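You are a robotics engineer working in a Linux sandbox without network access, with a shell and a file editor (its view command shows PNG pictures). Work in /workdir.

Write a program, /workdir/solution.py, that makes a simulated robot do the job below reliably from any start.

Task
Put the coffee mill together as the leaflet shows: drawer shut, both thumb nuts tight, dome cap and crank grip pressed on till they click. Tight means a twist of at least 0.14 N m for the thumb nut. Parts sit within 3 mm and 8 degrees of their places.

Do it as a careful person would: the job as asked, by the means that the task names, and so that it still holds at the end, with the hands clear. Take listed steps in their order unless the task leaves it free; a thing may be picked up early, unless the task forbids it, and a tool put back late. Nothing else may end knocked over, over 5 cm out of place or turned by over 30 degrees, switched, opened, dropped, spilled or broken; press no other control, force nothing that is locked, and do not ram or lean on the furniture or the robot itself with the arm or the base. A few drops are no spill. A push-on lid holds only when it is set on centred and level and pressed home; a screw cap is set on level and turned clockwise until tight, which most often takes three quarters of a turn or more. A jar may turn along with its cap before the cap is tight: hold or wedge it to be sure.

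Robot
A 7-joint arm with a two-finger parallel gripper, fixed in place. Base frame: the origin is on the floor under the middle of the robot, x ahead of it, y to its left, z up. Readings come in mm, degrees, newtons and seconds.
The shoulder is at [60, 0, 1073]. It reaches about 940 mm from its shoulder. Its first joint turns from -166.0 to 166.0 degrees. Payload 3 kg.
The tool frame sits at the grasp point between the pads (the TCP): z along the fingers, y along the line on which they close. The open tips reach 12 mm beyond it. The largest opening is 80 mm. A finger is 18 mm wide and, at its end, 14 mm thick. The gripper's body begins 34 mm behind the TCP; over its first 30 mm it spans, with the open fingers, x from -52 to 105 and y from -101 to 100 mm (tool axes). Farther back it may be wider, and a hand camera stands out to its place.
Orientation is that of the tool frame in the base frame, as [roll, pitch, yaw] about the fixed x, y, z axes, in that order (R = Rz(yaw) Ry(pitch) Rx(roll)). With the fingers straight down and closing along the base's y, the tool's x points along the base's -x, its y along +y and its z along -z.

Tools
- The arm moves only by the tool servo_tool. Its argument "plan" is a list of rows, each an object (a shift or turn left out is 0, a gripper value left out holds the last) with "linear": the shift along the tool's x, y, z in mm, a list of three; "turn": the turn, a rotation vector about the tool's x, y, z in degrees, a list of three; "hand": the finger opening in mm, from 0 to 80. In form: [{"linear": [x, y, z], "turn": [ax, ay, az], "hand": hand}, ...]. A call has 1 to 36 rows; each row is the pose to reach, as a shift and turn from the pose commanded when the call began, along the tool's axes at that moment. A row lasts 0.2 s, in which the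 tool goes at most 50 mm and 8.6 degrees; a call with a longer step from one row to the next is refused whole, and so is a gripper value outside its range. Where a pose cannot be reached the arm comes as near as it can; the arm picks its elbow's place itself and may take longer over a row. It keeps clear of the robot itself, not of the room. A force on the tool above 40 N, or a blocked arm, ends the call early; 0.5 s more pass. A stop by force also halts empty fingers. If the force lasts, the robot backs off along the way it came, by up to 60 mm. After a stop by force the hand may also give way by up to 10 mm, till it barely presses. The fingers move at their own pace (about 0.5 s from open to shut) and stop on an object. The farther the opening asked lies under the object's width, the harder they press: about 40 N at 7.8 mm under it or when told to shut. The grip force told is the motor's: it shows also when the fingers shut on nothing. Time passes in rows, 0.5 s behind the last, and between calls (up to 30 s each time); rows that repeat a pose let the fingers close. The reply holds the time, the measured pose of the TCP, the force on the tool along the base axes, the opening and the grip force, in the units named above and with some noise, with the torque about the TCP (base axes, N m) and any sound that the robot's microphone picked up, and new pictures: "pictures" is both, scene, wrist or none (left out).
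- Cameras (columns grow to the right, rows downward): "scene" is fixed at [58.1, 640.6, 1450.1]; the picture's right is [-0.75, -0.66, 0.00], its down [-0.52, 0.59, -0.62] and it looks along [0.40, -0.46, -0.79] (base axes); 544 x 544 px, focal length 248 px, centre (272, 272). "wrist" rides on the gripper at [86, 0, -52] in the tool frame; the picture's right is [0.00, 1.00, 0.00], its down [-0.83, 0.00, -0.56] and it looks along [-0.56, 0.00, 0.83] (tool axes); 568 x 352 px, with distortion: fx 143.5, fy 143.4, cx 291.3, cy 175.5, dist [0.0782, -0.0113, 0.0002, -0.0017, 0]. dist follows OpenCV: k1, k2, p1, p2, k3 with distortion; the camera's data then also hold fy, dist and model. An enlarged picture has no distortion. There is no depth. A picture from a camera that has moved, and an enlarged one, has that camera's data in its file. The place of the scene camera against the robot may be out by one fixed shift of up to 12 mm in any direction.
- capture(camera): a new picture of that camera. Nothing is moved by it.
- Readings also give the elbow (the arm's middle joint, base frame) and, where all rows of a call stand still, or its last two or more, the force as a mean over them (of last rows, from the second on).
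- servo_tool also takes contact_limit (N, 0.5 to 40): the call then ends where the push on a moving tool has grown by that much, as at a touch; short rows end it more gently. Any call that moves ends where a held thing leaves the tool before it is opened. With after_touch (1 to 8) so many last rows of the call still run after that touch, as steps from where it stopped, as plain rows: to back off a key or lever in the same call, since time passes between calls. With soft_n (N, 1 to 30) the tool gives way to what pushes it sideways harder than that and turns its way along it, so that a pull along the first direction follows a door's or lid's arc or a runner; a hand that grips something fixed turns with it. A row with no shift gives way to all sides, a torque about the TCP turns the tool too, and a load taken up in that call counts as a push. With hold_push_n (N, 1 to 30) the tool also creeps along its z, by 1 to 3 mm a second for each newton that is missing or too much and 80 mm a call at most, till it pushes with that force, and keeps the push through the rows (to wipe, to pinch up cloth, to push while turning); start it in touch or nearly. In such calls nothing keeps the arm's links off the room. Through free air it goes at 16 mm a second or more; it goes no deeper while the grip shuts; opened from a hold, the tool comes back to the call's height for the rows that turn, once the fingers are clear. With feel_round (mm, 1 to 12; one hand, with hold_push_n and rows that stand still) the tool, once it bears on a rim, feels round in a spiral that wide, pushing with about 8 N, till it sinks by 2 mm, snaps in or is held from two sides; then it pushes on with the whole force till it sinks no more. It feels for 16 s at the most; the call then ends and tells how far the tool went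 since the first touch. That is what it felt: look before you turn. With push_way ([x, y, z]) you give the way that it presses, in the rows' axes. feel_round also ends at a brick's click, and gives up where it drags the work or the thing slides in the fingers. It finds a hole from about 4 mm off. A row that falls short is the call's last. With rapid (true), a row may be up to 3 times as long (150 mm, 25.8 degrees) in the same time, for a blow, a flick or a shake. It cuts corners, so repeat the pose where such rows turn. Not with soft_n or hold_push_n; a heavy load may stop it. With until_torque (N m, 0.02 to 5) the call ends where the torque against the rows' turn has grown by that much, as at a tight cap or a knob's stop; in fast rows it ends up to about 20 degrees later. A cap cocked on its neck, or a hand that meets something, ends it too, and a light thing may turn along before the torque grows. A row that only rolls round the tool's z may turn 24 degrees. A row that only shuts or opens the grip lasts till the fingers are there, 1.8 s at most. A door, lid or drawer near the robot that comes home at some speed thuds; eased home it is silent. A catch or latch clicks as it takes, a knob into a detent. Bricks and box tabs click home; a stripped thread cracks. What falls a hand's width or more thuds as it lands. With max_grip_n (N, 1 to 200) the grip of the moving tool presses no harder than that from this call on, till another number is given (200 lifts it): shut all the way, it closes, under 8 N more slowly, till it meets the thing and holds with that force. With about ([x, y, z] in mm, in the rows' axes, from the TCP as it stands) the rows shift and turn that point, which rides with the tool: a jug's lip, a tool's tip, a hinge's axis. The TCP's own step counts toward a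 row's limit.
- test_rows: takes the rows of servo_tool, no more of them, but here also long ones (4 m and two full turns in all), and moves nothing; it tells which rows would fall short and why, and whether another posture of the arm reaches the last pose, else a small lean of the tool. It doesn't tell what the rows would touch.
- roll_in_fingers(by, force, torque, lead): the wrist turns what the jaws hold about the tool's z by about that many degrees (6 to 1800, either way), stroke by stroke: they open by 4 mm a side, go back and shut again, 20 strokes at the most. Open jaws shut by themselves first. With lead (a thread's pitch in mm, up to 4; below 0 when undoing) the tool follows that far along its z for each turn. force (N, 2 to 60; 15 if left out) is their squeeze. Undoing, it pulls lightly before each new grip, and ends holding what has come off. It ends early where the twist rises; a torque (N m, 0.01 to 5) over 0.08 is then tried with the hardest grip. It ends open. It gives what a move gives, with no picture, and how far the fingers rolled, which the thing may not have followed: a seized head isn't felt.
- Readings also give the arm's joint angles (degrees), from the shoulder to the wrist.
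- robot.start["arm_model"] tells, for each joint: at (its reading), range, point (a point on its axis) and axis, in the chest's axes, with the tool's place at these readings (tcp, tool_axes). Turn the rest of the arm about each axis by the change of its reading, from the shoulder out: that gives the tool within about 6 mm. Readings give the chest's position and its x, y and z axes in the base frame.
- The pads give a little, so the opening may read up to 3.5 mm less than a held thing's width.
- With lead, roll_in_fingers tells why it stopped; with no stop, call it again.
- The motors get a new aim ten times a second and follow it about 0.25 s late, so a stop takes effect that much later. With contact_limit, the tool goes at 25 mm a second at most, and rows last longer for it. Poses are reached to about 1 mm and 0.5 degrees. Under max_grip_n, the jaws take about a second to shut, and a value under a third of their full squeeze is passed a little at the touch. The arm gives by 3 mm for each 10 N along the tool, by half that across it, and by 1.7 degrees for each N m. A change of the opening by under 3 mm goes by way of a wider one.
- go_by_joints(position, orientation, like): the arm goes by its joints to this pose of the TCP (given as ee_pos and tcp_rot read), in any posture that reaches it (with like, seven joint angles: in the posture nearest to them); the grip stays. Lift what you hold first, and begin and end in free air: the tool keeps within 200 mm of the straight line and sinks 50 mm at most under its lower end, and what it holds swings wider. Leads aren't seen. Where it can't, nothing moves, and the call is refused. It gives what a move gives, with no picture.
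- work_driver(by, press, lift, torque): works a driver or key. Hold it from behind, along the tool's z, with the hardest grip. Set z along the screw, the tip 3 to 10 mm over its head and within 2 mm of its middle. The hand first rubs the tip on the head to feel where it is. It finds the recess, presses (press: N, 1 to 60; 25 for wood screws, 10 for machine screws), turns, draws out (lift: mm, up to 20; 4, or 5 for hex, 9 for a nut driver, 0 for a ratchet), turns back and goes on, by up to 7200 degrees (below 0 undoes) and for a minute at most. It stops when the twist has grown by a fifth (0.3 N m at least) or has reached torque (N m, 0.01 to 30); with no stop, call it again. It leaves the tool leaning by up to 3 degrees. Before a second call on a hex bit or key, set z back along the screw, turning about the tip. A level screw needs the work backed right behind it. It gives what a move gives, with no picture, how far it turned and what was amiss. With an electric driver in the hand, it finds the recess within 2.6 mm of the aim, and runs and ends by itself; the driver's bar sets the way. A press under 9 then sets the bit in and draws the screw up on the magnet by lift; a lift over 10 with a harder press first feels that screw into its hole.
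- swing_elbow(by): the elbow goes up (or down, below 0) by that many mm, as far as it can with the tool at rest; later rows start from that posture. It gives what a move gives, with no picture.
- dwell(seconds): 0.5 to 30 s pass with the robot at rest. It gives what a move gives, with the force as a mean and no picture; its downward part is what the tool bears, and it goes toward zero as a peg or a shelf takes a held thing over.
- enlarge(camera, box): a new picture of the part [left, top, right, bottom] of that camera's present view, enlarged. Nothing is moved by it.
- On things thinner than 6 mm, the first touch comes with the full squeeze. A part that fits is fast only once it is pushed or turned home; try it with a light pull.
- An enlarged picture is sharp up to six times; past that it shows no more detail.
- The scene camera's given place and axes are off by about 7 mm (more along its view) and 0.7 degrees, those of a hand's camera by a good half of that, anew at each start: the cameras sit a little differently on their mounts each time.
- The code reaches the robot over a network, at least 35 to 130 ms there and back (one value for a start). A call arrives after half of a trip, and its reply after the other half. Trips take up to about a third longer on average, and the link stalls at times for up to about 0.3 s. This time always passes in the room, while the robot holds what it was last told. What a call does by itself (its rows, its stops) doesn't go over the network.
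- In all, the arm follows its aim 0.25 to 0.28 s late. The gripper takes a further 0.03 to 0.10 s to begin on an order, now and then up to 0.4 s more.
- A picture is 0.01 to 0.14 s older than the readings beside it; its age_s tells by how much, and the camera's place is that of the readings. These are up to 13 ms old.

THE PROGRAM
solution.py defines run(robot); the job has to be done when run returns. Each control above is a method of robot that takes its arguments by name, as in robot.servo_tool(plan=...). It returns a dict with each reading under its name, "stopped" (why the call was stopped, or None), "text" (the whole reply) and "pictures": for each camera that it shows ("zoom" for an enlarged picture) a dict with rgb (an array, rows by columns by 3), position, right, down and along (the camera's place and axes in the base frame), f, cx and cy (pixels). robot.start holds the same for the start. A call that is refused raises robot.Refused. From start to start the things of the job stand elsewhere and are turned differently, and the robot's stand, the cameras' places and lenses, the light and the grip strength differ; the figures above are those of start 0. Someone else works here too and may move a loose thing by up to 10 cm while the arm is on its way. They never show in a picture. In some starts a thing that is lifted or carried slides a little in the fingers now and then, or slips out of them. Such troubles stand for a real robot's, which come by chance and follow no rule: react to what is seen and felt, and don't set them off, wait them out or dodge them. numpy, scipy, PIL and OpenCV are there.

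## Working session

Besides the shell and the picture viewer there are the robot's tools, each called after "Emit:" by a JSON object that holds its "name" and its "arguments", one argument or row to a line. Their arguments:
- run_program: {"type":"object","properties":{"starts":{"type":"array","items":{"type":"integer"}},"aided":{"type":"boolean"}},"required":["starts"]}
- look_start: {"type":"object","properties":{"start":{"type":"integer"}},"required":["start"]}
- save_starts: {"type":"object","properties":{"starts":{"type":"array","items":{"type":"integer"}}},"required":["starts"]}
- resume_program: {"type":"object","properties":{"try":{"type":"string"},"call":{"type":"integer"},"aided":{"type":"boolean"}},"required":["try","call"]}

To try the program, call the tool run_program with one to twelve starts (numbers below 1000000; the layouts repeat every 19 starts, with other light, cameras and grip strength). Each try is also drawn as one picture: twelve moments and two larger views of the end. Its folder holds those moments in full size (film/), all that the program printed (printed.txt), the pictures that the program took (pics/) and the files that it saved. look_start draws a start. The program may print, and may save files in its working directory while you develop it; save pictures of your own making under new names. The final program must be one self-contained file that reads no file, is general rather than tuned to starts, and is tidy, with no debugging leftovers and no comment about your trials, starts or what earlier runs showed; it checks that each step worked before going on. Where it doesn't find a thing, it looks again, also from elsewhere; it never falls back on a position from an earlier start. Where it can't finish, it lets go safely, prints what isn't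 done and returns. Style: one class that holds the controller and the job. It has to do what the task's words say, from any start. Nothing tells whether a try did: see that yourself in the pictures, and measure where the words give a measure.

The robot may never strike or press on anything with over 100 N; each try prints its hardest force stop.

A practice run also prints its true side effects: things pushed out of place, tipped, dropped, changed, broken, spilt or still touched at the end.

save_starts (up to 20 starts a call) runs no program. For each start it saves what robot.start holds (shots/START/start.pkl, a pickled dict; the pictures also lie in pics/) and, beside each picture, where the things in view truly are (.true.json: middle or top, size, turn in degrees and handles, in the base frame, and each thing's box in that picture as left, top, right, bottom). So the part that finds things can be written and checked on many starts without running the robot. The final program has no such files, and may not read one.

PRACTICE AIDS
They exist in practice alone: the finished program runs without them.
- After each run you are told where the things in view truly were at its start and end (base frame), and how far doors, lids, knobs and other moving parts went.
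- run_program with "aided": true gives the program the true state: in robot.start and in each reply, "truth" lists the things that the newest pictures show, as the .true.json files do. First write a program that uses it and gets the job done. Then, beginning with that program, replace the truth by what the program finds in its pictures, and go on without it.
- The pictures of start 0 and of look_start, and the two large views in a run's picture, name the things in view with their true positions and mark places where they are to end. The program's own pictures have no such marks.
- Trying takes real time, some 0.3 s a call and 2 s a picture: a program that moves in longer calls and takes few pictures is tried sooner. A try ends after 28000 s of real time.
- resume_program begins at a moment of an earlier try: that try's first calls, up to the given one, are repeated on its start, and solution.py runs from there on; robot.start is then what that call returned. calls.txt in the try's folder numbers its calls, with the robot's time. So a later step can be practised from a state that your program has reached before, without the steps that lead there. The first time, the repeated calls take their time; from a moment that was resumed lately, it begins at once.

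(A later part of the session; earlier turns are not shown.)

View /tmp/m0.png

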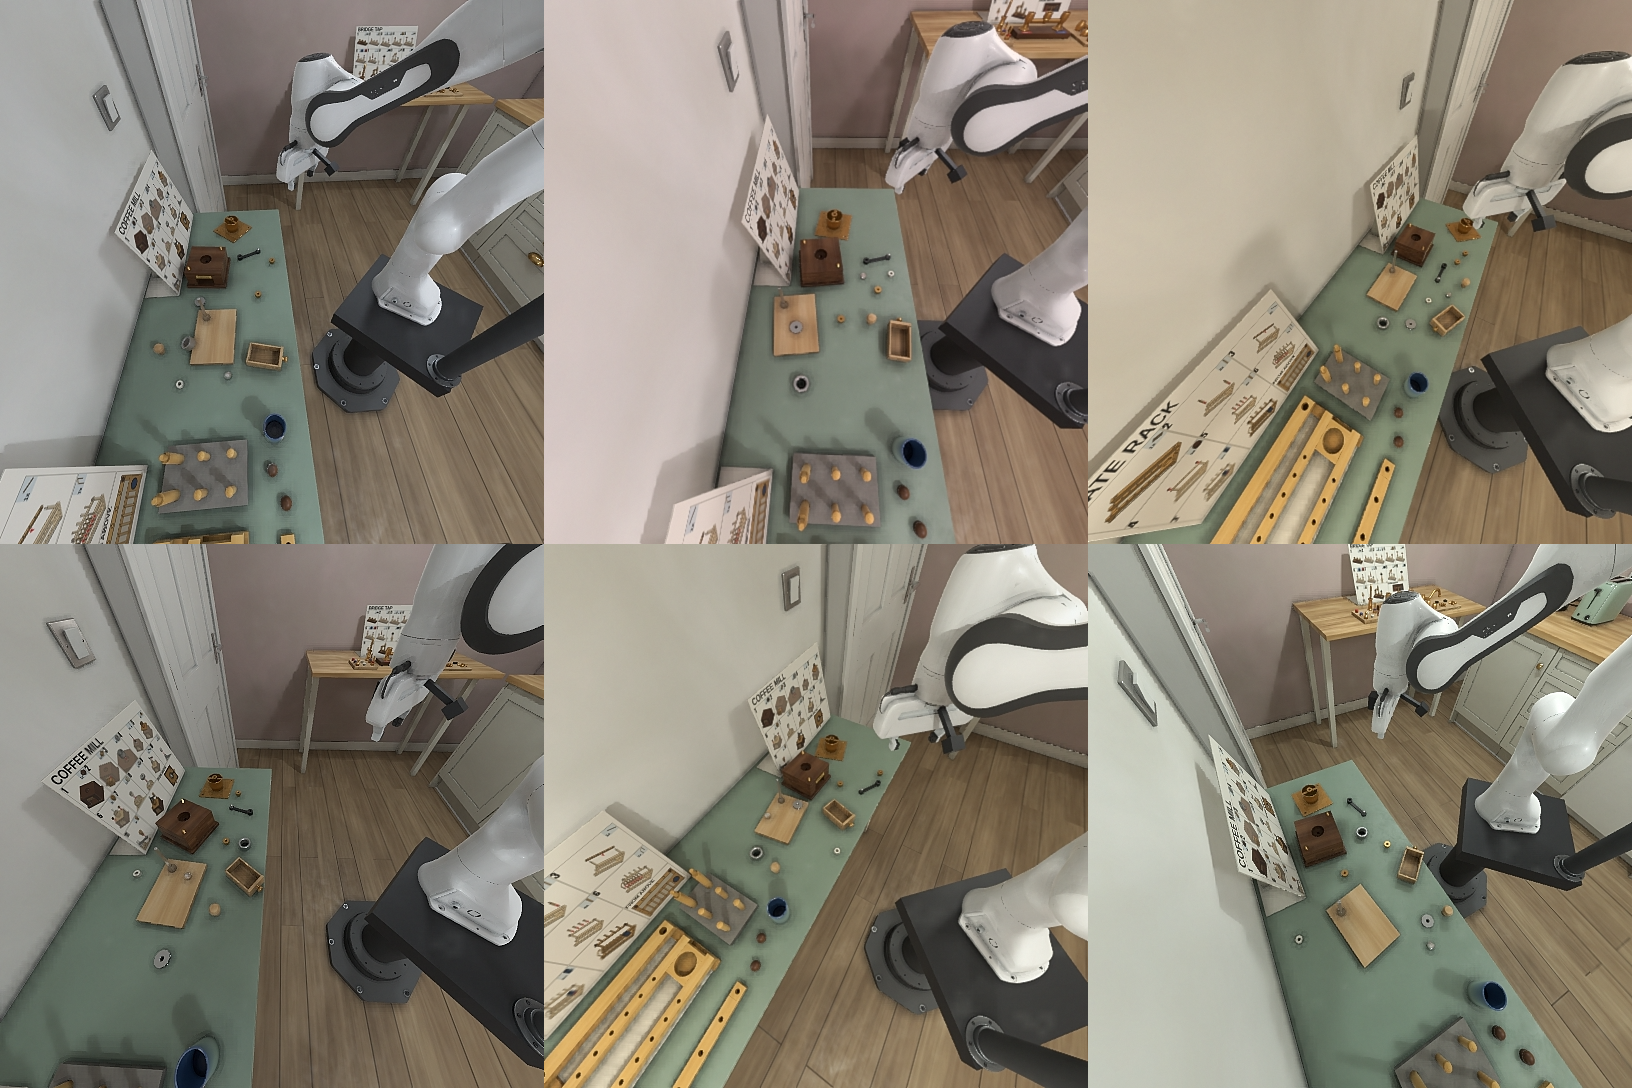

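View /tmp/m6.png

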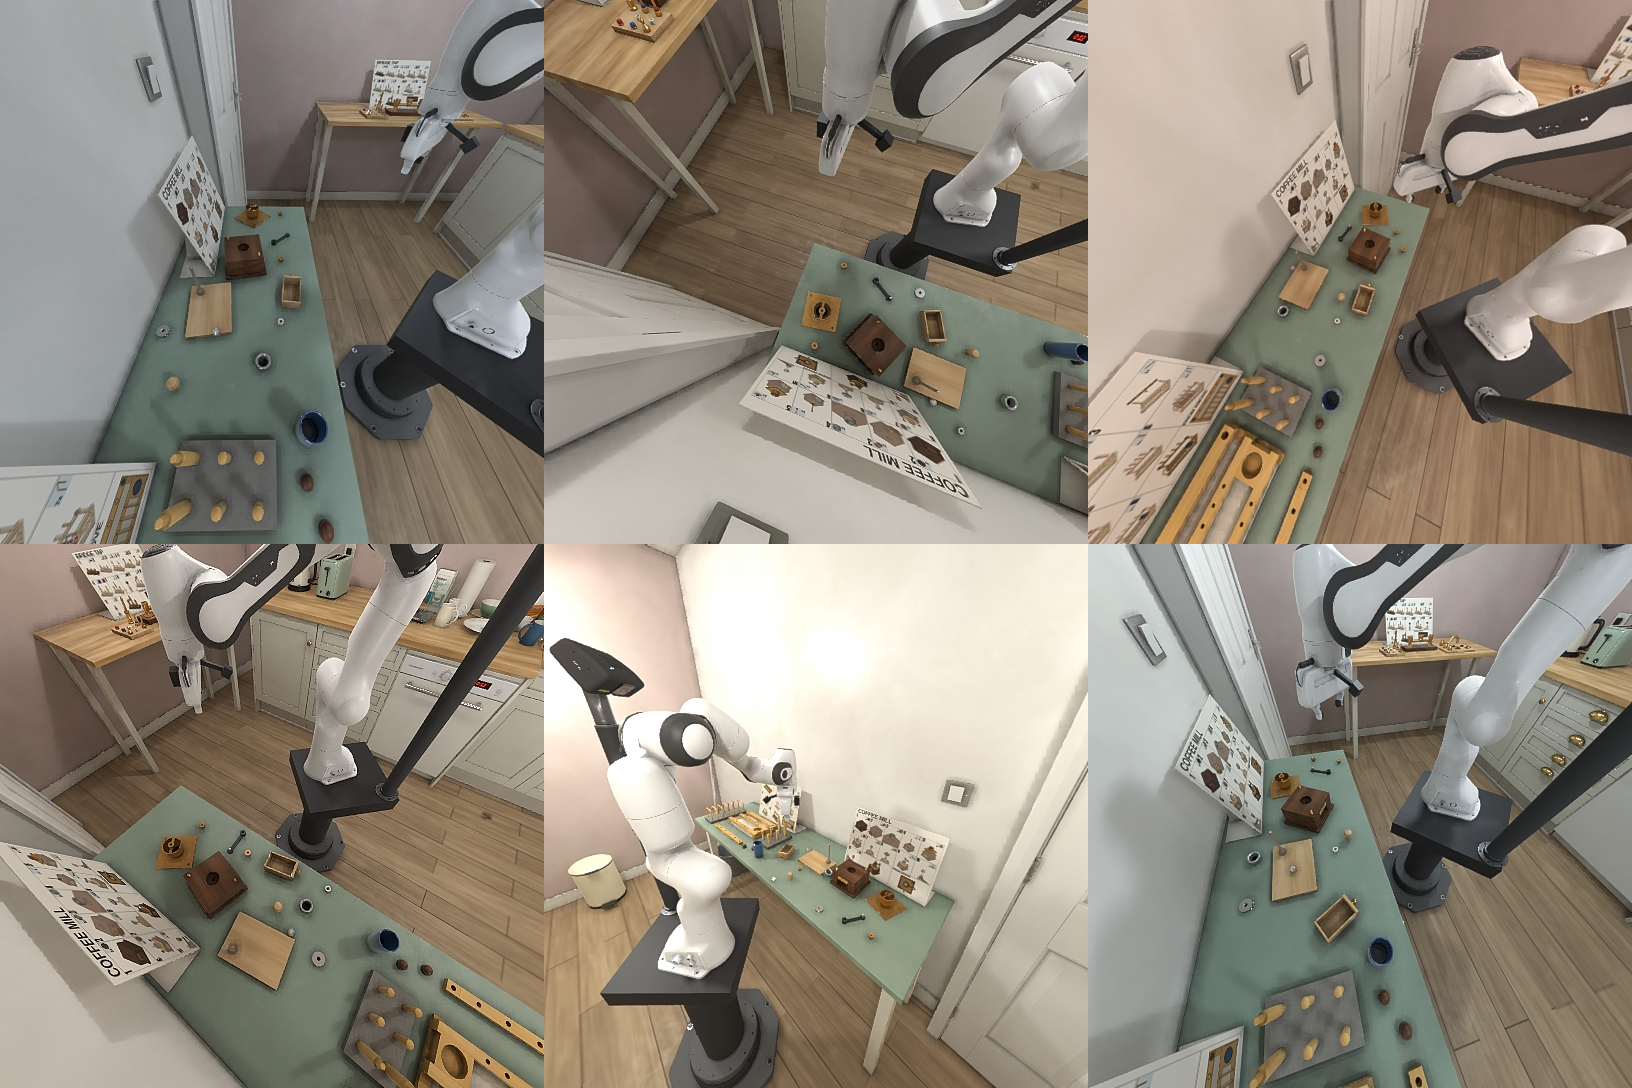

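View /tmp/m12.png

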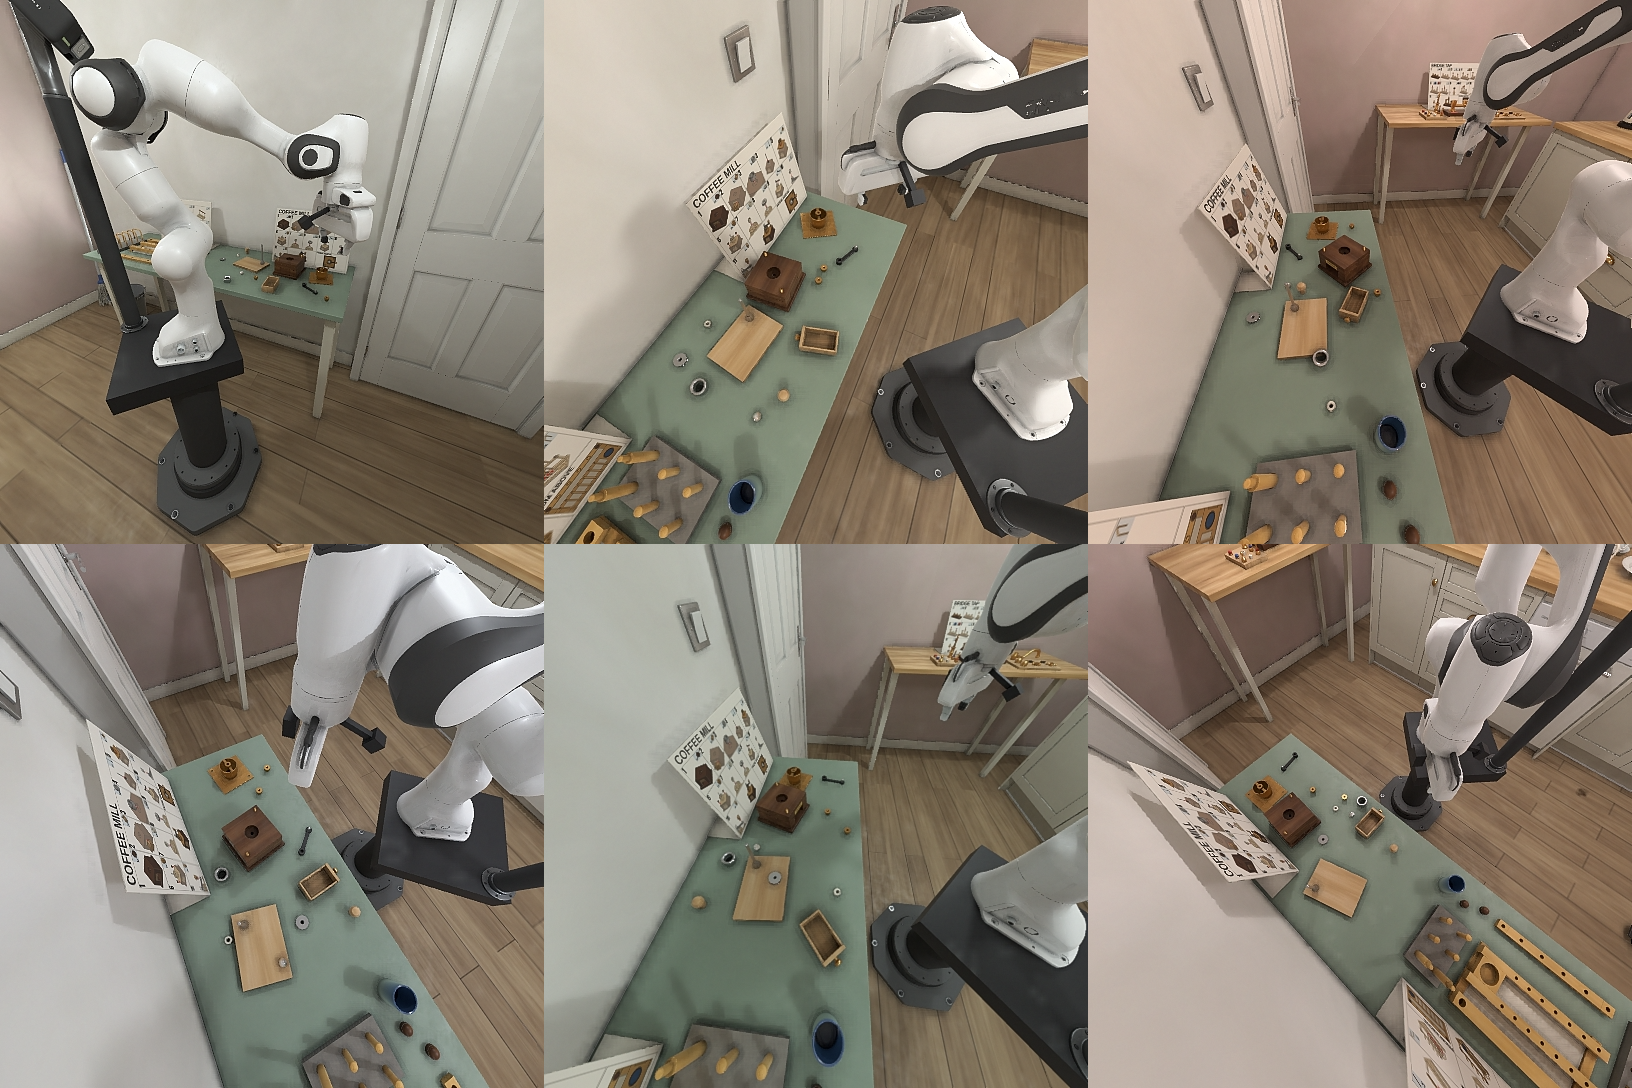

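```bash
mkdir -p /workdir/dev; cd /workdir; cat > dev/base.py <<'E'
import numpy as np, cv2, json, pickle, time
from scipy.spatial.transform import Rotation as Rot
from PIL import Image

def down(yaw, lean=0.0):
    """Tool pointing down; the camera looks toward heading yaw; lean tips the fingers toward the heading."""
    return (Rot.from_euler('z', yaw, degrees=True) * Rot.from_euler('y', -lean, degrees=True)).as_matrix() @ np.diag([-1., 1, -1])

class B:
    def __init__(s, robot):
        s.r = robot; s.last = robot.start
        s.p = np.array(s.last['ee_pos'], float); s.R = s.rot()
        s.truth = {}
        s.note(s.last)
    def note(s, rep):
        s.last = rep
        n = 0
        tr = rep.get('truth')
        if tr:
            if isinstance(tr, dict): tr = tr.get('things', tr)
            s.tr = tr
        return rep
    def rot(s): return Rot.from_euler('xyz', s.last['tcp_rot'], degrees=True).as_matrix()
    def pos(s): return np.array(s.last['ee_pos'], float)
    def move(s, p, R=None, hand=None, step=40, turn=8, hold=1, **kw):
        p = np.array(p, float); R = s.R if R is None else R
        while True:
            d = s.R.T @ (p - s.p); rv = Rot.from_matrix(s.R.T @ R).as_rotvec(degrees=True)
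            n = max(1, int(np.ceil(max(np.linalg.norm(d) / step, np.linalg.norm(rv) / turn))))
            m = min(n, 36 - hold)
            rows = [dict(linear=(d * i / n).tolist(), turn=(rv * i / n).tolist()) for i in list(range(1, m + 1)) + [m] * (hold if m == n else 0)]
            if hand is not None:
                for r in rows: r['hand'] = hand
            rep = s.note(s.r.servo_tool(plan=rows, **kw))
            if rep['stopped']:
                print('stopped', rep['stopped']); s.p = s.pos(); s.R = s.rot(); return rep
            s.p = s.p + s.R @ d * m / n; s.R = s.R @ Rot.from_rotvec(rv * m / n, degrees=True).as_matrix()
            if m == n: return rep
E
cat dev/base.py > solution.py; cat >> solution.py <<'E'
def proj(c, X):
    d = np.array(X) - c['position']; x = d @ c['right'] / (d @ c['along']); y = d @ c['down'] / (d @ c['along'])
    r2 = x*x+y*y; k = 1 + c['dist'][0]*r2 + c['dist'][1]*r2*r2
    return c['cx'] + c['f']*x*k, c['cy'] + c['fy']*y*k
def run(robot):
    b = B(robot)
    print(robot.start.keys()); print(robot.start['truth'])
    print([m for m in dir(robot) if not m.startswith('_')])
    t=time.time()
    rep = b.move([600, 210, 1000], down(45, 35), pictures='both')
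    print(time.time()-t)
    print(rep['text']); print(rep.keys())
    c = rep['pictures']['wrist']
    u, v = proj(c, [748, 359, 888]); print(u, v)
    for box in ([u-130, v-100, u+130, v+100], [u-120, v-80, u-20, v+10], [u-50, v-80, u+50, v+10], [u+20, v-80, u+120, v+10], [u-120, v-5, u-20, v+85], [u-50, v-5, u+50, v+85], [u+20, v-5, u+120, v+85], [0,0,568,352]):
        t=time.time()
        rep = robot.enlarge(camera='wrist', box=[int(x) for x in box])
        z = rep['pictures']['zoom']
        print(box, time.time()-t, {k: (v.shape if k == 'rgb' else v) for k, v in z.items()})
    print(rep['text'])
E
```

```text
(no output)
```

Emit:
{"name": "run_program", "arguments": {
  "starts": [1],
  "aided": true
}}

```text
start 1: the program ran to its end; ended at 3 s after 9 calls; force stops 0; side effects: none; picture: runs/002_start1/film.png
truly, at the start (base frame, mm): coffee mill case middle [540.0, 352.0, 787.0], turned -39.0 degrees; burr ring middle [322.0, 628.0, 750.0], turned -69.0 degrees; mill spindle middle [515.0, 523.0, 807.0], turned -39.0 degrees; bean hopper middle [638.0, 194.0, 769.0], turned 125.0 degrees; spindle sleeve middle [369.0, 210.0, 746.0], turned 156.0 degrees; setting wheel middle [440.0, 543.0, 758.0], turned -60.0 degrees; mill crank middle [436.0, 197.0, 750.0], turned -120.0 degrees; mill drawer middle [226.0, 360.0, 758.0], turned 37.0 degrees; thumb nut middle [360.0, 286.0, 749.0], turned 33.0 degrees; thumb nut middle [372.0, 433.0, 749.0], turned -163.0 degrees; dome cap middle [424.0, 279.0, 748.0], turned 30.0 degrees; crank grip middle [312.0, 375.0, 759.0], turned 22.0 degrees; leaflet middle [748.0, 359.0, 888.0], turned -45.0 degrees
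truly, at the end (base frame, mm): coffee mill case middle [540.0, 352.0, 787.0], turned -39.0 degrees; burr ring middle [322.0, 628.0, 750.0], turned -69.0 degrees; mill spindle middle [515.0, 523.0, 807.0], turned -39.0 degrees; bean hopper middle [638.0, 194.0, 769.0], turned 125.0 degrees; spindle sleeve middle [369.0, 210.0, 746.0], turned 156.0 degrees; setting wheel middle [440.0, 543.0, 758.0], turned -60.0 degrees; mill crank middle [436.0, 197.0, 750.0], turned -120.0 degrees; mill drawer middle [226.0, 360.0, 758.0], turned 37.0 degrees; thumb nut middle [360.0, 286.0, 749.0], turned 33.0 degrees; thumb nut middle [372.0, 433.0, 749.0], turned -163.0 degrees; dome cap middle [424.0, 279.0, 748.0], turned 30.0 degrees; crank grip middle [312.0, 375.0, 759.0], turned 22.0 degrees; leaflet middle [748.0, 359.0, 888.0], turned -45.0 degrees; light switch rocker middle [874.0, 308.0, 1193.0], turned to 7.0 degrees (shut -7.0, open 7.0); parts block middle [453.0, 534.0, 747.0], turned -39.0 degrees
truly, parts that move: light switch rocker turns from -7 (shut) to 7 (open) degrees: 7 at the start, 7 to 7 on the way, 7 at the end
0.7053,  0.7089, -0.0019]), 'down': array([0.2503, 0.2515, 0.935 ]), 'along': array([ 0.6633,  0.659 , -0.3548]), 'f': 569.7, 'cx': 546.9, 'cy': 293.6, 'age_s': 0.018, 'rgb': (351, 568, 3)}
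[np.float64(242.65930165812944), np.float64(100.70338731966487), np.float64(342.65930165812944), np.float64(190.70338731966487)] 0.4412698745727539 {'position': array([530.1, 138.2, 993.1]), 'right': array([-0.7053,  0.7089, -0.0019]), 'down': array([0.2503, 0.2515, 0.935 ]), 'along': array([ 0.6633,  0.6589, -0.3548]), 'f': 568.7, 'cx': 280.8, 'cy': 293.3, 'age_s': 0.038, 'rgb': (351, 568, 3)}
[np.float64(312.65930165812944), np.float64(100.70338731966487), np.float64(412.65930165812944), np.float64(190.70338731966487)] 0.401444673538208 {'position': array([530.1, 138.2, 993.1]), 'right': array([-0.7053,  0.7089, -0.0019]), 'down': array([0.2503, 0.2516, 0.935 ]), 'along': array([ 0.6633,  0.6589, -0.3548]), 'f': 569.2, 'cx': 14.0, 'cy': 293.6, 'age_s': 0.024, 'rgb': (351, 568, 3)}
[np.float64(172.65930165812944), np.float64(175.70338731966487), np.float64(272.65930165812944), np.float64(265.7033873196649)] 0.4355158805847168 {'position': array([530.1, 138.2, 993.2]), 'right': array([-0.7053,  0.7089, -0.0019]), 'down': array([0.2503, 0.2516, 0.935 ]), 'along': array([ 0.6633,  0.6589, -0.3549]), 'f': 575.5, 'cx': 549.3, 'cy': 2.0, 'age_s': 0.027, 'rgb': (351, 568, 3)}
[np.float64(242.65930165812944), np.float64(175.70338731966487), np.float64(342.65930165812944), np.float64(265.7033873196649)] 0.41858911514282227 {'position': array([530.1, 138.2, 993.2]), 'right': array([-0.7053,  0.7089, -0.0019]), 'down': array([0.2503, 0.2516, 0.935 ]), 'along': array([ 0.6633,  0.6589, -0.3549]), 'f': 574.5, 'cx': 280.9, 'cy': 2.0, 'age_s': 0.014, 'rgb': (351, 568, 3)}
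[np.float64(312.65930165812944), np.float64(175.70338731966487), np.float64(412.65930165812944), np.float64(265.7033873196649)] 0.443575382232666 {'position': array([530.1, 138.2, 993.2]), 'right': array([-0.7053,  0.7089, -0.0019]), 'down': array([0.2503, 0.2515, 0.935 ]), 'along': array([ 0.6633,  0.6589, -0.3548]), 'f': 574.9, 'cx': 11.4, 'cy': 2.0, 'age_s': 0.044, 'rgb': (351, 568, 3)}
[0, 0, 568, 352] 0.4776322841644287 {'position': array([530.1, 138.2, 993.2]), 'right': array([-0.7053,  0.7089, -0.0019]), 'down': array([0.2503, 0.2516, 0.935 ]), 'along': array([ 0.6633,  0.6589, -0.3548]), 'f': 154.8, 'cx': 285.9, 'cy': 175.0, 'age_s': 0.031, 'rgb': (351, 568, 3)}
1.08 times; it has an f, cx and cy of its own
```

```bash
cd /workdir/runs/002_start1; ls -R . | head -60; cut -c1-900 printed.txt | head -30; cat calls.txt; python3 - <<'E'
from PIL import Image
import glob
f=sorted(glob.glob('pics/*zoom*.png'))
print(f)
im=Image.new('RGB',(568*3,352*3))
for i,n in enumerate(f[1:7]+[f[0],f[7]]): im.paste(Image.open(n),(568*(i%3),352*(i//3)))
im.save('/tmp/a.png')
E
```

```text
.:
calls.txt
film
film.png
pics
printed.txt
solution.py

./film:
00_0s.png
01_0s.png
02_0s.png
03_2s.png
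04_2s.png
05_2s.png
06_2s.png
07_2s.png
08_2s.png
09_3s.png
10_3s.png
11_3s.png

./pics:
000_scene.json
000_scene.png
000_wrist.json
000_wrist.png
001_scene.json
001_scene.png
001_wrist.json
001_wrist.png
002_zoom.json
002_zoom.png
003_zoom.json
003_zoom.png
004_zoom.json
004_zoom.png
005_zoom.json
005_zoom.png
006_zoom.json
006_zoom.png
007_zoom.json
007_zoom.png
008_zoom.json
008_zoom.png
009_zoom.json
009_zoom.png
dict_keys(['stopped', 'text', 'clock', 'ee_pos', 'tcp_rot', 'ft_force', 'moment', 'opening', 'finger_force', 'joint angles', 'elbow', 'chest position', 'chest axes', 'truth', 'pictures', 'arm_model'])
[{'name': 'coffee mill case', 'centre': [540.0, 352.0, 787.0], 'size': [136.0, 136.0, 94.0], 'yaw': -39.0, 'tilt': 0, 'foot_top_z': [740.0, 834.0]}, {'name': 'burr ring', 'centre': [322.0, 628.0, 750.0], 'size': [38.0, 38.0, 21.0], 'yaw': -69.0, 'tilt': 0, 'foot_top_z': [740.0, 761.0]}, {'name': 'mill spindle', 'centre': [515.0, 523.0, 807.0], 'size': [24.0, 24.0, 124.0], 'yaw': -39.0, 'tilt': 0, 'foot_top_z': [745.0, 869.0]}, {'name': 'bean hopper', 'centre': [638.0, 194.0, 769.0], 'size': [116.0, 116.0, 58.0], 'yaw': 125.0, 'tilt': 0, 'foot_top_z': [740.0, 798.0]}, {'name': 'spindle sleeve', 'centre': [369.0, 210.0, 746.0], 'size': [18.0, 18.0, 12.0], 'yaw': 156.0, 'tilt': 0, 'foot_top_z': [740.0, 752.0]}, {'name': 'setting wheel', 'centre': [440.0, 543.0, 758.0], 'size': [34.0, 34.0, 9.0], 'yaw': -60.0, 'tilt': 0, 'foot_top_z': [754.0, 763.0]}, {'name': 'mill crank', 'centre': [436.0,
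['Refused', 'start']
1.9839496612548828
clock: 2.4
ee_pos: [600.9, 209.3, 999.0]
tcp_rot: [-179.9, 35.0, -135.1]
ft_force: [-0.5, -0.6, -0.3]
moment: [-0.03, 0.02, -0.01]
opening: 80.1
finger_force: 0.1
joint angles: [32.8, 3.2, -9.0, 135.0, 55.3, 14.9, -71.7]
elbow: [151.4, 41.9, 1383.4]
joints allow a turn about the tool's z of: [190.0, -130.0]
chest position: [0.1, 0.0, 1073.0]
chest axes: [[1.0, 0.0, 0.0], [0.0, 1.0, 0.0], [0.0, 0.0, 1.0]]
dict_keys(['stopped', 'text', 'clock', 'ee_pos', 'tcp_rot', 'ft_force', 'moment', 'opening', 'finger_force', 'joint angles', 'elbow', "joints allow a turn about the tool's z of", 'chest position', 'chest axes', 'truth', 'pictures'])
292.65930165812944 180.70338731966487
[np.float64(162.65930165812944), np.float64(80.70338731966487), np.float64(422.65930165812944), np.float64(280.7033873196649)] 0.5163404941558838 {'position': array([530.2, 138.2, 993.1]), 'right': array([-0.7054,  0.7088, -0.0018]), 'down': array([0.2503, 0.2515, 0.935 ]), 'along': array([ 0.6632,  0.6591, -0.3548]), 'f': 260.1, 'cx': 281.9, 'cy': 168.1, 'age_s': 0.041, 'rgb': (351, 568, 3)}
[np.float64(172.65930165812944), np.float64(100.70338731966487), np.float64(272.65930165812944), np.float64(190.70338731966487)] 0.46376705169677734 {'position': array([530.2, 138.2, 993.1]), 'right': array([-0.7053,  0.7089, -0.0019]), 'down': array([0.2503, 0.2515, 0.935 ]), 'along': array([ 0.6633,  0.659 , -0.3548]), 'f': 569.7, 'cx': 546.9, 'cy': 293.6, 'age_s': 0.018, 'rgb': (351, 568, 3)}
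[np.float64(242.65930165812944), np.float64(100.70338731966487), np.float64(342.65930165812944), np.float64(190.70338731966487)] 0.4412698745727539 {'position': array([530.1, 138.2, 993.1]), 'right': array([-0.7053,  0.7089, -0.0019]), 'down': array([0.2503, 0.2515, 0.935 ]), 'along': array([ 0.6633,  0.6589, -0.3548]), 'f': 568.7, 'cx': 280.8, 'cy': 293.3, 'age_s': 0.038, 'rgb': (351, 568, 3)}
[np.float64(312.65930165812944), np.float64(100.70338731966487), np.float64(412.65930165812944), np.float64(190.70338731966487)] 0.401444673538208 {'position': array([530.1, 138.2, 993.1]), 'right': array([-0.7053,  0.7089, -0.0019]), 'down': array([0.2503, 0.2516, 0.935 ]), 'along': array([ 0.6633,  0.6589, -0.3548]), 'f': 569.2, 'cx': 14.0, 'cy': 293.6, 'age_s': 0.024, 'rgb': (351, 568, 3)}
[np.float64(172.65930165812944), np.float64(175.70338731966487), np.float64(272.65930165812944), np.float64(265.7033873196649)] 0.4355158805847168 {'position': array([530.1, 138.2, 993.2]), 'right': array([-0.7053,  0.7089, -0.0019]), 'down': array([0.2503, 0.2516, 0.935 ]), 'along': array([ 0.6633,  0.6589, -0.3549]), 'f': 575.5, 'cx': 549.3, 'cy': 2.0, 'age_s': 0.027, 'rgb': (351, 568, 3)}
[np.float64(242.65930165812944), np.float64(175.70338731966487), np.float64(342.65930165812944), np.float64(265.7033873196649)] 0.41858911514282227 {'position': array([530.1, 138.2, 993.2]), 'right': array([-0.7053,  0.7089, -0.0019]), 'down': array([0.2503, 0.2516, 0.935 ]), 'along': array([ 0.6633,  0.6589, -0.3549]), 'f': 574.5, 'cx': 280.9, 'cy': 2.0, 'age_s': 0.014, 'rgb': (351, 568, 3)}
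[np.float64(312.65930165812944), np.float64(175.70338731966487), np.float64(412.65930165812944), np.float64(265.7033873196649)] 0.443575382232666 {'position': array([530.1, 138.2, 993.2]), 'right': array([-0.7053,  0.7089, -0.0019]), 'down': array([0.2503, 0.2515, 0.935 ]), 'along': array([ 0.6633,  0.6589, -0.3548]), 'f': 574.9, 'cx': 11.4, 'cy': 2.0, 'age_s': 0.044, 'rgb': (351, 568, 3)}
[0, 0, 568, 352] 0.4776322841644287 {'position': array([530.1, 138.2, 993.2]), 'right': array([-0.7053,  0.7089, -0.0019]), 'down': array([0.2503, 0.2516, 0.935 ]), 'along': array([ 0.6633,  0.6589, -0.3548]), 'f': 154.8, 'cx': 285.9, 'cy': 175.0, 'age_s': 0.031, 'rgb': (351, 568, 3)}
1.08 times; it has an f, cx and cy of its own
1 2.4 s servo_tool
2 2.5 s enlarge
3 2.6 s enlarge
4 2.8 s enlarge
5 2.9 s enlarge
6 3.1 s enlarge
7 3.2 s enlarge
8 3.3 s enlarge
9 3.4 s enlarge
['pics/002_zoom.png', 'pics/003_zoom.png', 'pics/004_zoom.png', 'pics/005_zoom.png', 'pics/006_zoom.png', 'pics/007_zoom.png', 'pics/008_zoom.png', 'pics/009_zoom.png']
```

View /tmp/a.png

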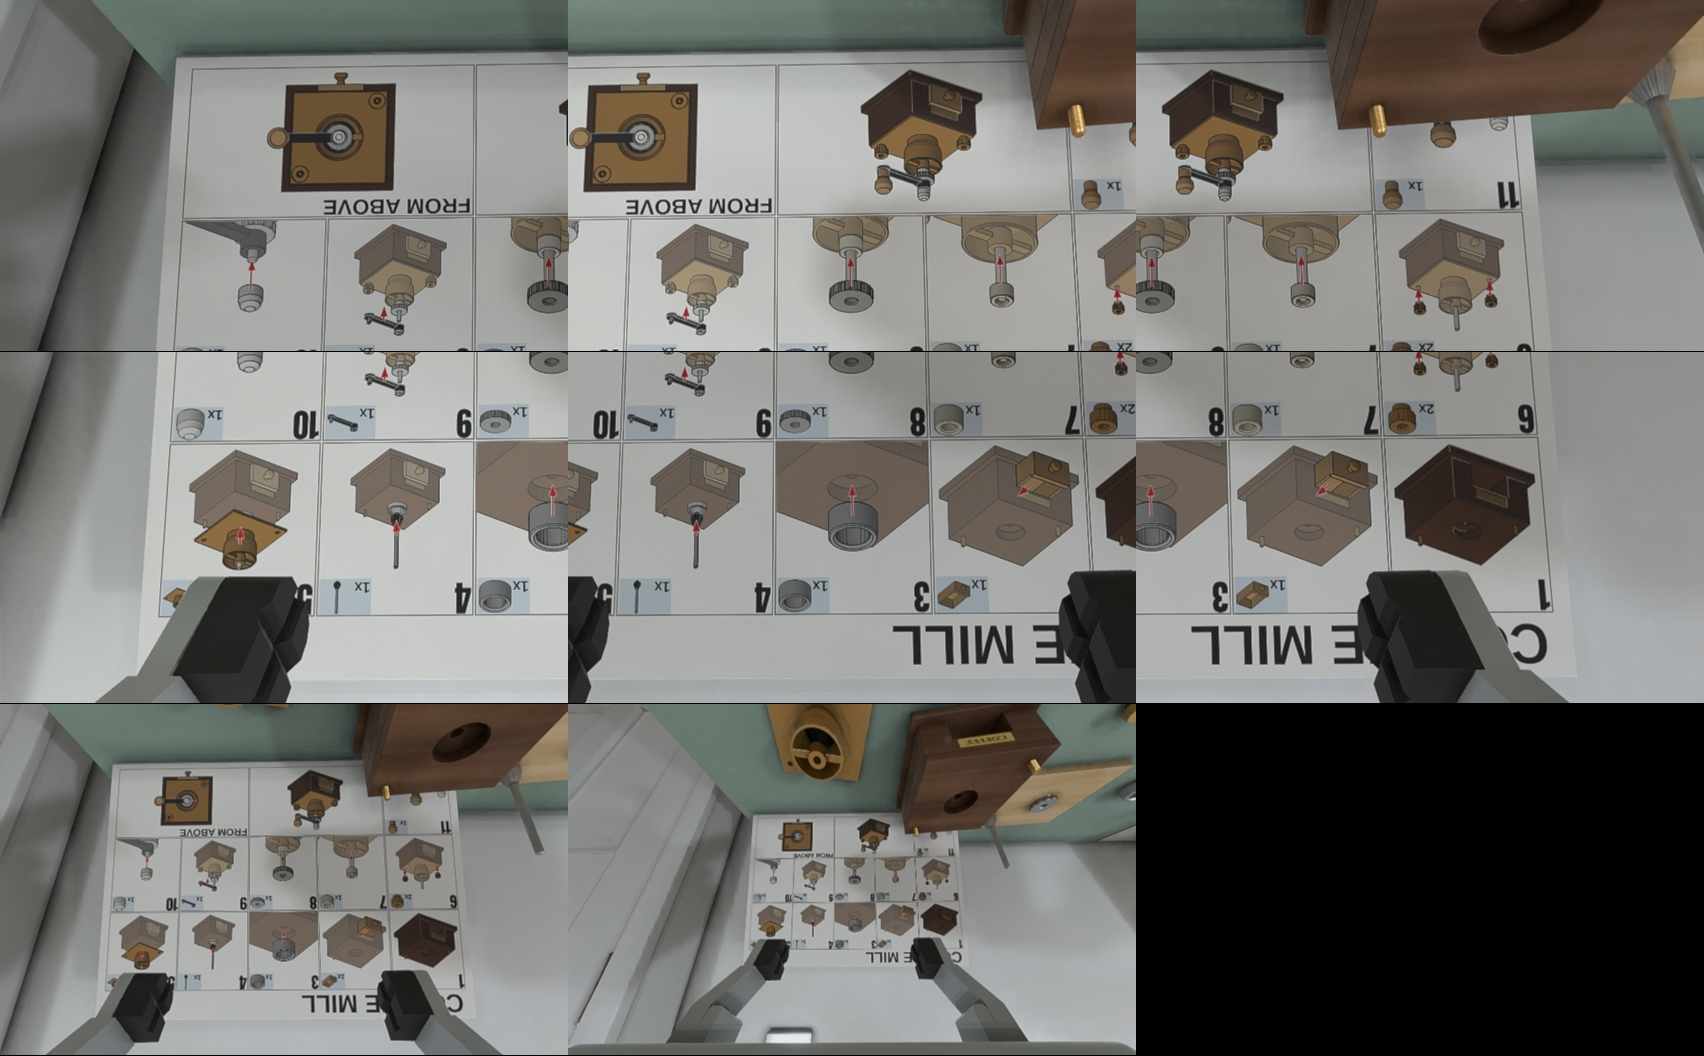

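```bash
cd /workdir; cat >> dev/base.py <<'E'
    def cam(s):
        c0 = s.r.start['pictures']['wrist'] if 'wrist' in s.r.start.get('pictures', {}) else None
        if not hasattr(s, 'mount'):
            rep = s.r.start if c0 is not None else s.note(s.r.capture(camera='wrist'))
            c0 = rep['pictures']['wrist']
            R0 = Rot.from_euler('xyz', rep['tcp_rot'], degrees=True).as_matrix()
            s.mount = (R0.T @ (c0['position'] - rep['ee_pos']), R0.T @ np.array([c0['right'], c0['down'], c0['along']]).T); s.c0 = c0
        R = s.rot(); A = R @ s.mount[1]
        return dict(s.c0, position=s.pos() + R @ s.mount[0], right=A[:, 0], down=A[:, 1], along=A[:, 2])
    def zoom(s, X, size):
        c = s.cam(); u, v = proj(c, X)
        d = np.array(X) - c['position']
        h = max(size * 143.5 / (d @ c['along']), 58) / 2; w = h * 568 / 352
        h = min(h, 176); w = min(w, 284)
        u = np.clip(u, w, 568 - w); v = np.clip(v, h, 352 - h)
        return s.note(s.r.enlarge(camera='wrist', box=[int(u - w), int(v - h), int(u + w), int(v + h)]))['pictures']['zoom']
    def view(s, X, yaw, elev, dist, size, lean=None):
        """camera looks at X from the given heading and elevation"""
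        s.cam()
        if lean is None: lean = max(0, 90 - elev - 34)
        R = down(yaw, lean); a, e = np.radians([yaw, elev])
        cp = np.array(X) - dist * np.array([np.cos(a) * np.cos(e), np.sin(a) * np.cos(e), -np.sin(e)])
        p = cp - R @ s.mount[0]
        return p, R

def proj(c, X):
    d = np.array(X) - c['position']; x = d @ c['right'] / (d @ c['along']); y = d @ c['down'] / (d @ c['along'])
    r2 = x*x+y*y; k = 1 + c['dist'][0]*r2 + c['dist'][1]*r2*r2
    return c['cx'] + c['f']*x*k, c['cy'] + c['fy']*y*k
E
cat dev/base.py > solution.py; cat >> solution.py <<'E'
def run(robot):
    b = B(robot)
    T = robot.start['truth']
    b.move([620, 290, 1010], down(45, 35))
    c = np.array([748, 359, 888.]); ex = np.array([.707, -.707, 0]); up = np.array([.2, .2, .96])
    for j in (1, 0, -1):
        for i in (-1, 0, 1):
            b.zoom(c + ex * i * 135 + up * (j * 88 - 15) - np.array([10,10,0]), 110)
    for t in T:
        if t['name'] in ('leaflet', 'parts block'): continue
        X = np.array(t['centre']); sz = max(t['size'])
        big = sz > 60
        for elev in (88, 45):
            p, R = b.view(X, 45, elev, 200 if big else 135, sz)
            b.move([b.p[0], b.p[1], max(b.p[2], 930)], hold=0)
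            b.move([p[0], p[1], max(p[2], 930)], R, hold=0)
            b.move(p, R)
            b.zoom(X, sz * 1.5)
            print(t['name'], elev, b.last['clock'])
E
cat > dev/mont.py <<'E'
import sys
from PIL import Image
def mont(files, out, cols=3, rot=True, sc=1):
    w,h=int(568*sc),int(352*sc)
    im=Image.new('RGB',(w*cols,h*((len(files)+cols-1)//cols)))
    for i,n in enumerate(files):
        a=Image.open(n) if isinstance(n,str) else Image.fromarray(n)
        if rot: a=a.rotate(180)
        if sc!=1 or a.size[1]>352: a.thumbnail((w,h),Image.LANCZOS)
        im.paste(a,(w*(i%cols),h*(i//cols)))
    im.save(out)
if __name__=='__main__':
    mont(sys.argv[2:],sys.argv[1])
E
```

```text
(no output)
```

Emit:
{"name": "run_program", "arguments": {
  "starts": [1],
  "aided": true
}}

```text
start 1: the program crashed; ended at 3 s after 2 calls; force stops 0; side effects: none; picture: runs/003_start1/film.png
truly, at the start (base frame, mm): coffee mill case middle [540.0, 352.0, 787.0], turned -39.0 degrees; burr ring middle [322.0, 628.0, 750.0], turned -69.0 degrees; mill spindle middle [515.0, 523.0, 807.0], turned -39.0 degrees; bean hopper middle [638.0, 194.0, 769.0], turned 125.0 degrees; spindle sleeve middle [369.0, 210.0, 746.0], turned 156.0 degrees; setting wheel middle [440.0, 543.0, 758.0], turned -60.0 degrees; mill crank middle [436.0, 197.0, 750.0], turned -120.0 degrees; mill drawer middle [226.0, 360.0, 758.0], turned 37.0 degrees; thumb nut middle [360.0, 286.0, 749.0], turned 33.0 degrees; thumb nut middle [372.0, 433.0, 749.0], turned -163.0 degrees; dome cap middle [424.0, 279.0, 748.0], turned 30.0 degrees; crank grip middle [312.0, 375.0, 759.0], turned 22.0 degrees; leaflet middle [748.0, 359.0, 888.0], turned -45.0 degrees
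truly, at the end (base frame, mm): coffee mill case middle [540.0, 352.0, 787.0], turned -39.0 degrees; burr ring middle [322.0, 628.0, 750.0], turned -69.0 degrees; mill spindle middle [515.0, 523.0, 807.0], turned -39.0 degrees; bean hopper middle [638.0, 194.0, 769.0], turned 125.0 degrees; spindle sleeve middle [369.0, 210.0, 746.0], turned 156.0 degrees; setting wheel middle [440.0, 543.0, 758.0], turned -60.0 degrees; mill crank middle [436.0, 197.0, 750.0], turned -120.0 degrees; mill drawer middle [226.0, 360.0, 758.0], turned 37.0 degrees; thumb nut middle [360.0, 286.0, 749.0], turned 33.0 degrees; thumb nut middle [372.0, 433.0, 749.0], turned -163.0 degrees; dome cap middle [424.0, 279.0, 748.0], turned 30.0 degrees; crank grip middle [312.0, 375.0, 759.0], turned 22.0 degrees; leaflet middle [748.0, 359.0, 888.0], turned -45.0 degrees; light switch rocker middle [874.0, 308.0, 1193.0], turned to 7.0 degrees (shut -7.0, open 7.0); parts block middle [453.0, 534.0, 747.0], turned -39.0 degrees
truly, parts that move: light switch rocker turns from -7 (shut) to 7 (open) degrees: 7 at the start, 7 to 7 on the way, 7 at the end
Traceback (most recent call last):
  File "solution.py", line 75, in run
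    b.zoom(c + ex * i * 135 + up * (j * 88 - 15) - np.array([10,10,0]), 110)
    ~~~~~~^^^^^^^^^^^^^^^^^^^^^^^^^^^^^^^^^^^^^^^^^^^^^^^^^^^^^^^^^^^^^^^^^^
  File "solution.py", line 49, in zoom
    c = s.cam(); u, v = proj(c, X)
  File "solution.py", line 46, in cam
    R = s.rot(); A = R @ s.mount[1]
  File "solution.py", line 23, in rot
    def rot(s): return Rot.from_euler('xyz', s.last['tcp_rot'], degrees=True).as_matrix()
                                             ~~~~~~^^^^^^^^^^^
KeyError: 'tcp_rot'
```

```bash
cd /workdir; sed -i 's/^        s.last = rep$/        if "tcp_rot" in rep: s.last = rep/' dev/base.py solution.py; grep -n 'tcp_rot" in' solution.py
```

```text
16:        if "tcp_rot" in rep: s.last = rep
```

Emit:
{"name": "run_program", "arguments": {
  "starts": [1],
  "aided": true
}}

```text
start 1: the program ran to its end; ended at 110 s after 106 calls; force stops 2, the hardest at 45 N; side effects: none; picture: runs/004_start1/film.png
truly, at the start (base frame, mm): coffee mill case middle [540.0, 352.0, 787.0], turned -39.0 degrees; burr ring middle [322.0, 628.0, 750.0], turned -69.0 degrees; mill spindle middle [515.0, 523.0, 807.0], turned -39.0 degrees; bean hopper middle [638.0, 194.0, 769.0], turned 125.0 degrees; spindle sleeve middle [369.0, 210.0, 746.0], turned 156.0 degrees; setting wheel middle [440.0, 543.0, 758.0], turned -60.0 degrees; mill crank middle [436.0, 197.0, 750.0], turned -120.0 degrees; mill drawer middle [226.0, 360.0, 758.0], turned 37.0 degrees; thumb nut middle [360.0, 286.0, 749.0], turned 33.0 degrees; thumb nut middle [372.0, 433.0, 749.0], turned -163.0 degrees; dome cap middle [424.0, 279.0, 748.0], turned 30.0 degrees; crank grip middle [312.0, 375.0, 759.0], turned 22.0 degrees; leaflet middle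 [748.0, 359.0, 888.0], turned -45.0 degrees
truly, at the end (base frame, mm): coffee mill case middle [540.0, 352.0, 787.0], turned -39.0 degrees; burr ring middle [322.0, 628.0, 750.0], turned -69.0 degrees; mill spindle middle [515.0, 523.0, 807.0], turned -39.0 degrees; bean hopper middle [638.0, 194.0, 769.0], turned 125.0 degrees; spindle sleeve middle [369.0, 210.0, 746.0], turned 156.0 degrees; setting wheel middle [440.0, 543.0, 758.0], turned -60.0 degrees; mill crank middle [436.0, 197.0, 750.0], turned -120.0 degrees; mill drawer middle [226.0, 360.0, 758.0], turned 37.0 degrees; thumb nut middle [360.0, 286.0, 749.0], turned 33.0 degrees; thumb nut middle [372.0, 433.0, 749.0], turned -163.0 degrees; dome cap middle [424.0, 279.0, 748.0], turned 30.0 degrees; crank grip middle [312.0, 375.0, 759.0], turned 22.0 degrees; parts block middle [453.0, 534.0, 747.0], turned -39.0 degrees; spoon pot middle [64.0, 552.0, 782.0], turned -45.0 degrees; cup peg middle [103.0, 647.0, 787.0], turned -45.0 degrees; cup peg middle [145.0, 689.0, 787.0], turned -45.0 degrees
truly, parts that move: light switch rocker turns from -7 (shut) to 7 (open) degrees: 7 at the start, 7 to 7 on the way, 7 at the end
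coffee mill case 88 7.1
coffee mill case 45 10.5
burr ring 88 15.5
burr ring 45 19.6
stopped stopped in row 7: the force on the tool passed its limit at 40 N (the readings are from after the stop); the commanded pose is now the measured one
stopped stopped in row 2: the force on the tool passed its limit at 45 N (the readings are from after the stop); the commanded pose is now the measured one
mill spindle 88 24.4
mill spindle 45 29.2
bean hopper 88 33.6
bean hopper 45 37.2
spindle sleeve 88 41.8
spindle sleeve 45 46.2
setting wheel 88 52.4
setting wheel 45 56.6
mill crank 88 61.2
mill crank 45 65.2
mill drawer 88 69.8
mill drawer 45 73.5
thumb nut 88 79.4
thumb nut 45 83.7
thumb nut 88 88.5
thumb nut 45 92.9
dome cap 88 97.3
dome cap 45 101.5
crank grip 88 106.1
crank grip 45 110.2
```

```bash
cd /workdir/runs/004_start1; ls film; f=($(ls pics/*zoom.png)); python3 ../../dev/mont.py /tmp/a.png ${f[@]:0:9}; python3 ../../dev/mont.py /tmp/b.png ${f[@]:9:12}; python3 ../../dev/mont.py /tmp/c.png ${f[@]:21:12}
```

```text
00_0s.png
01_11s.png
02_17s.png
03_29s.png
04_40s.png
05_52s.png
06_58s.png
07_70s.png
08_84s.png
09_96s.png
10_102s.png
11_110s.png
```

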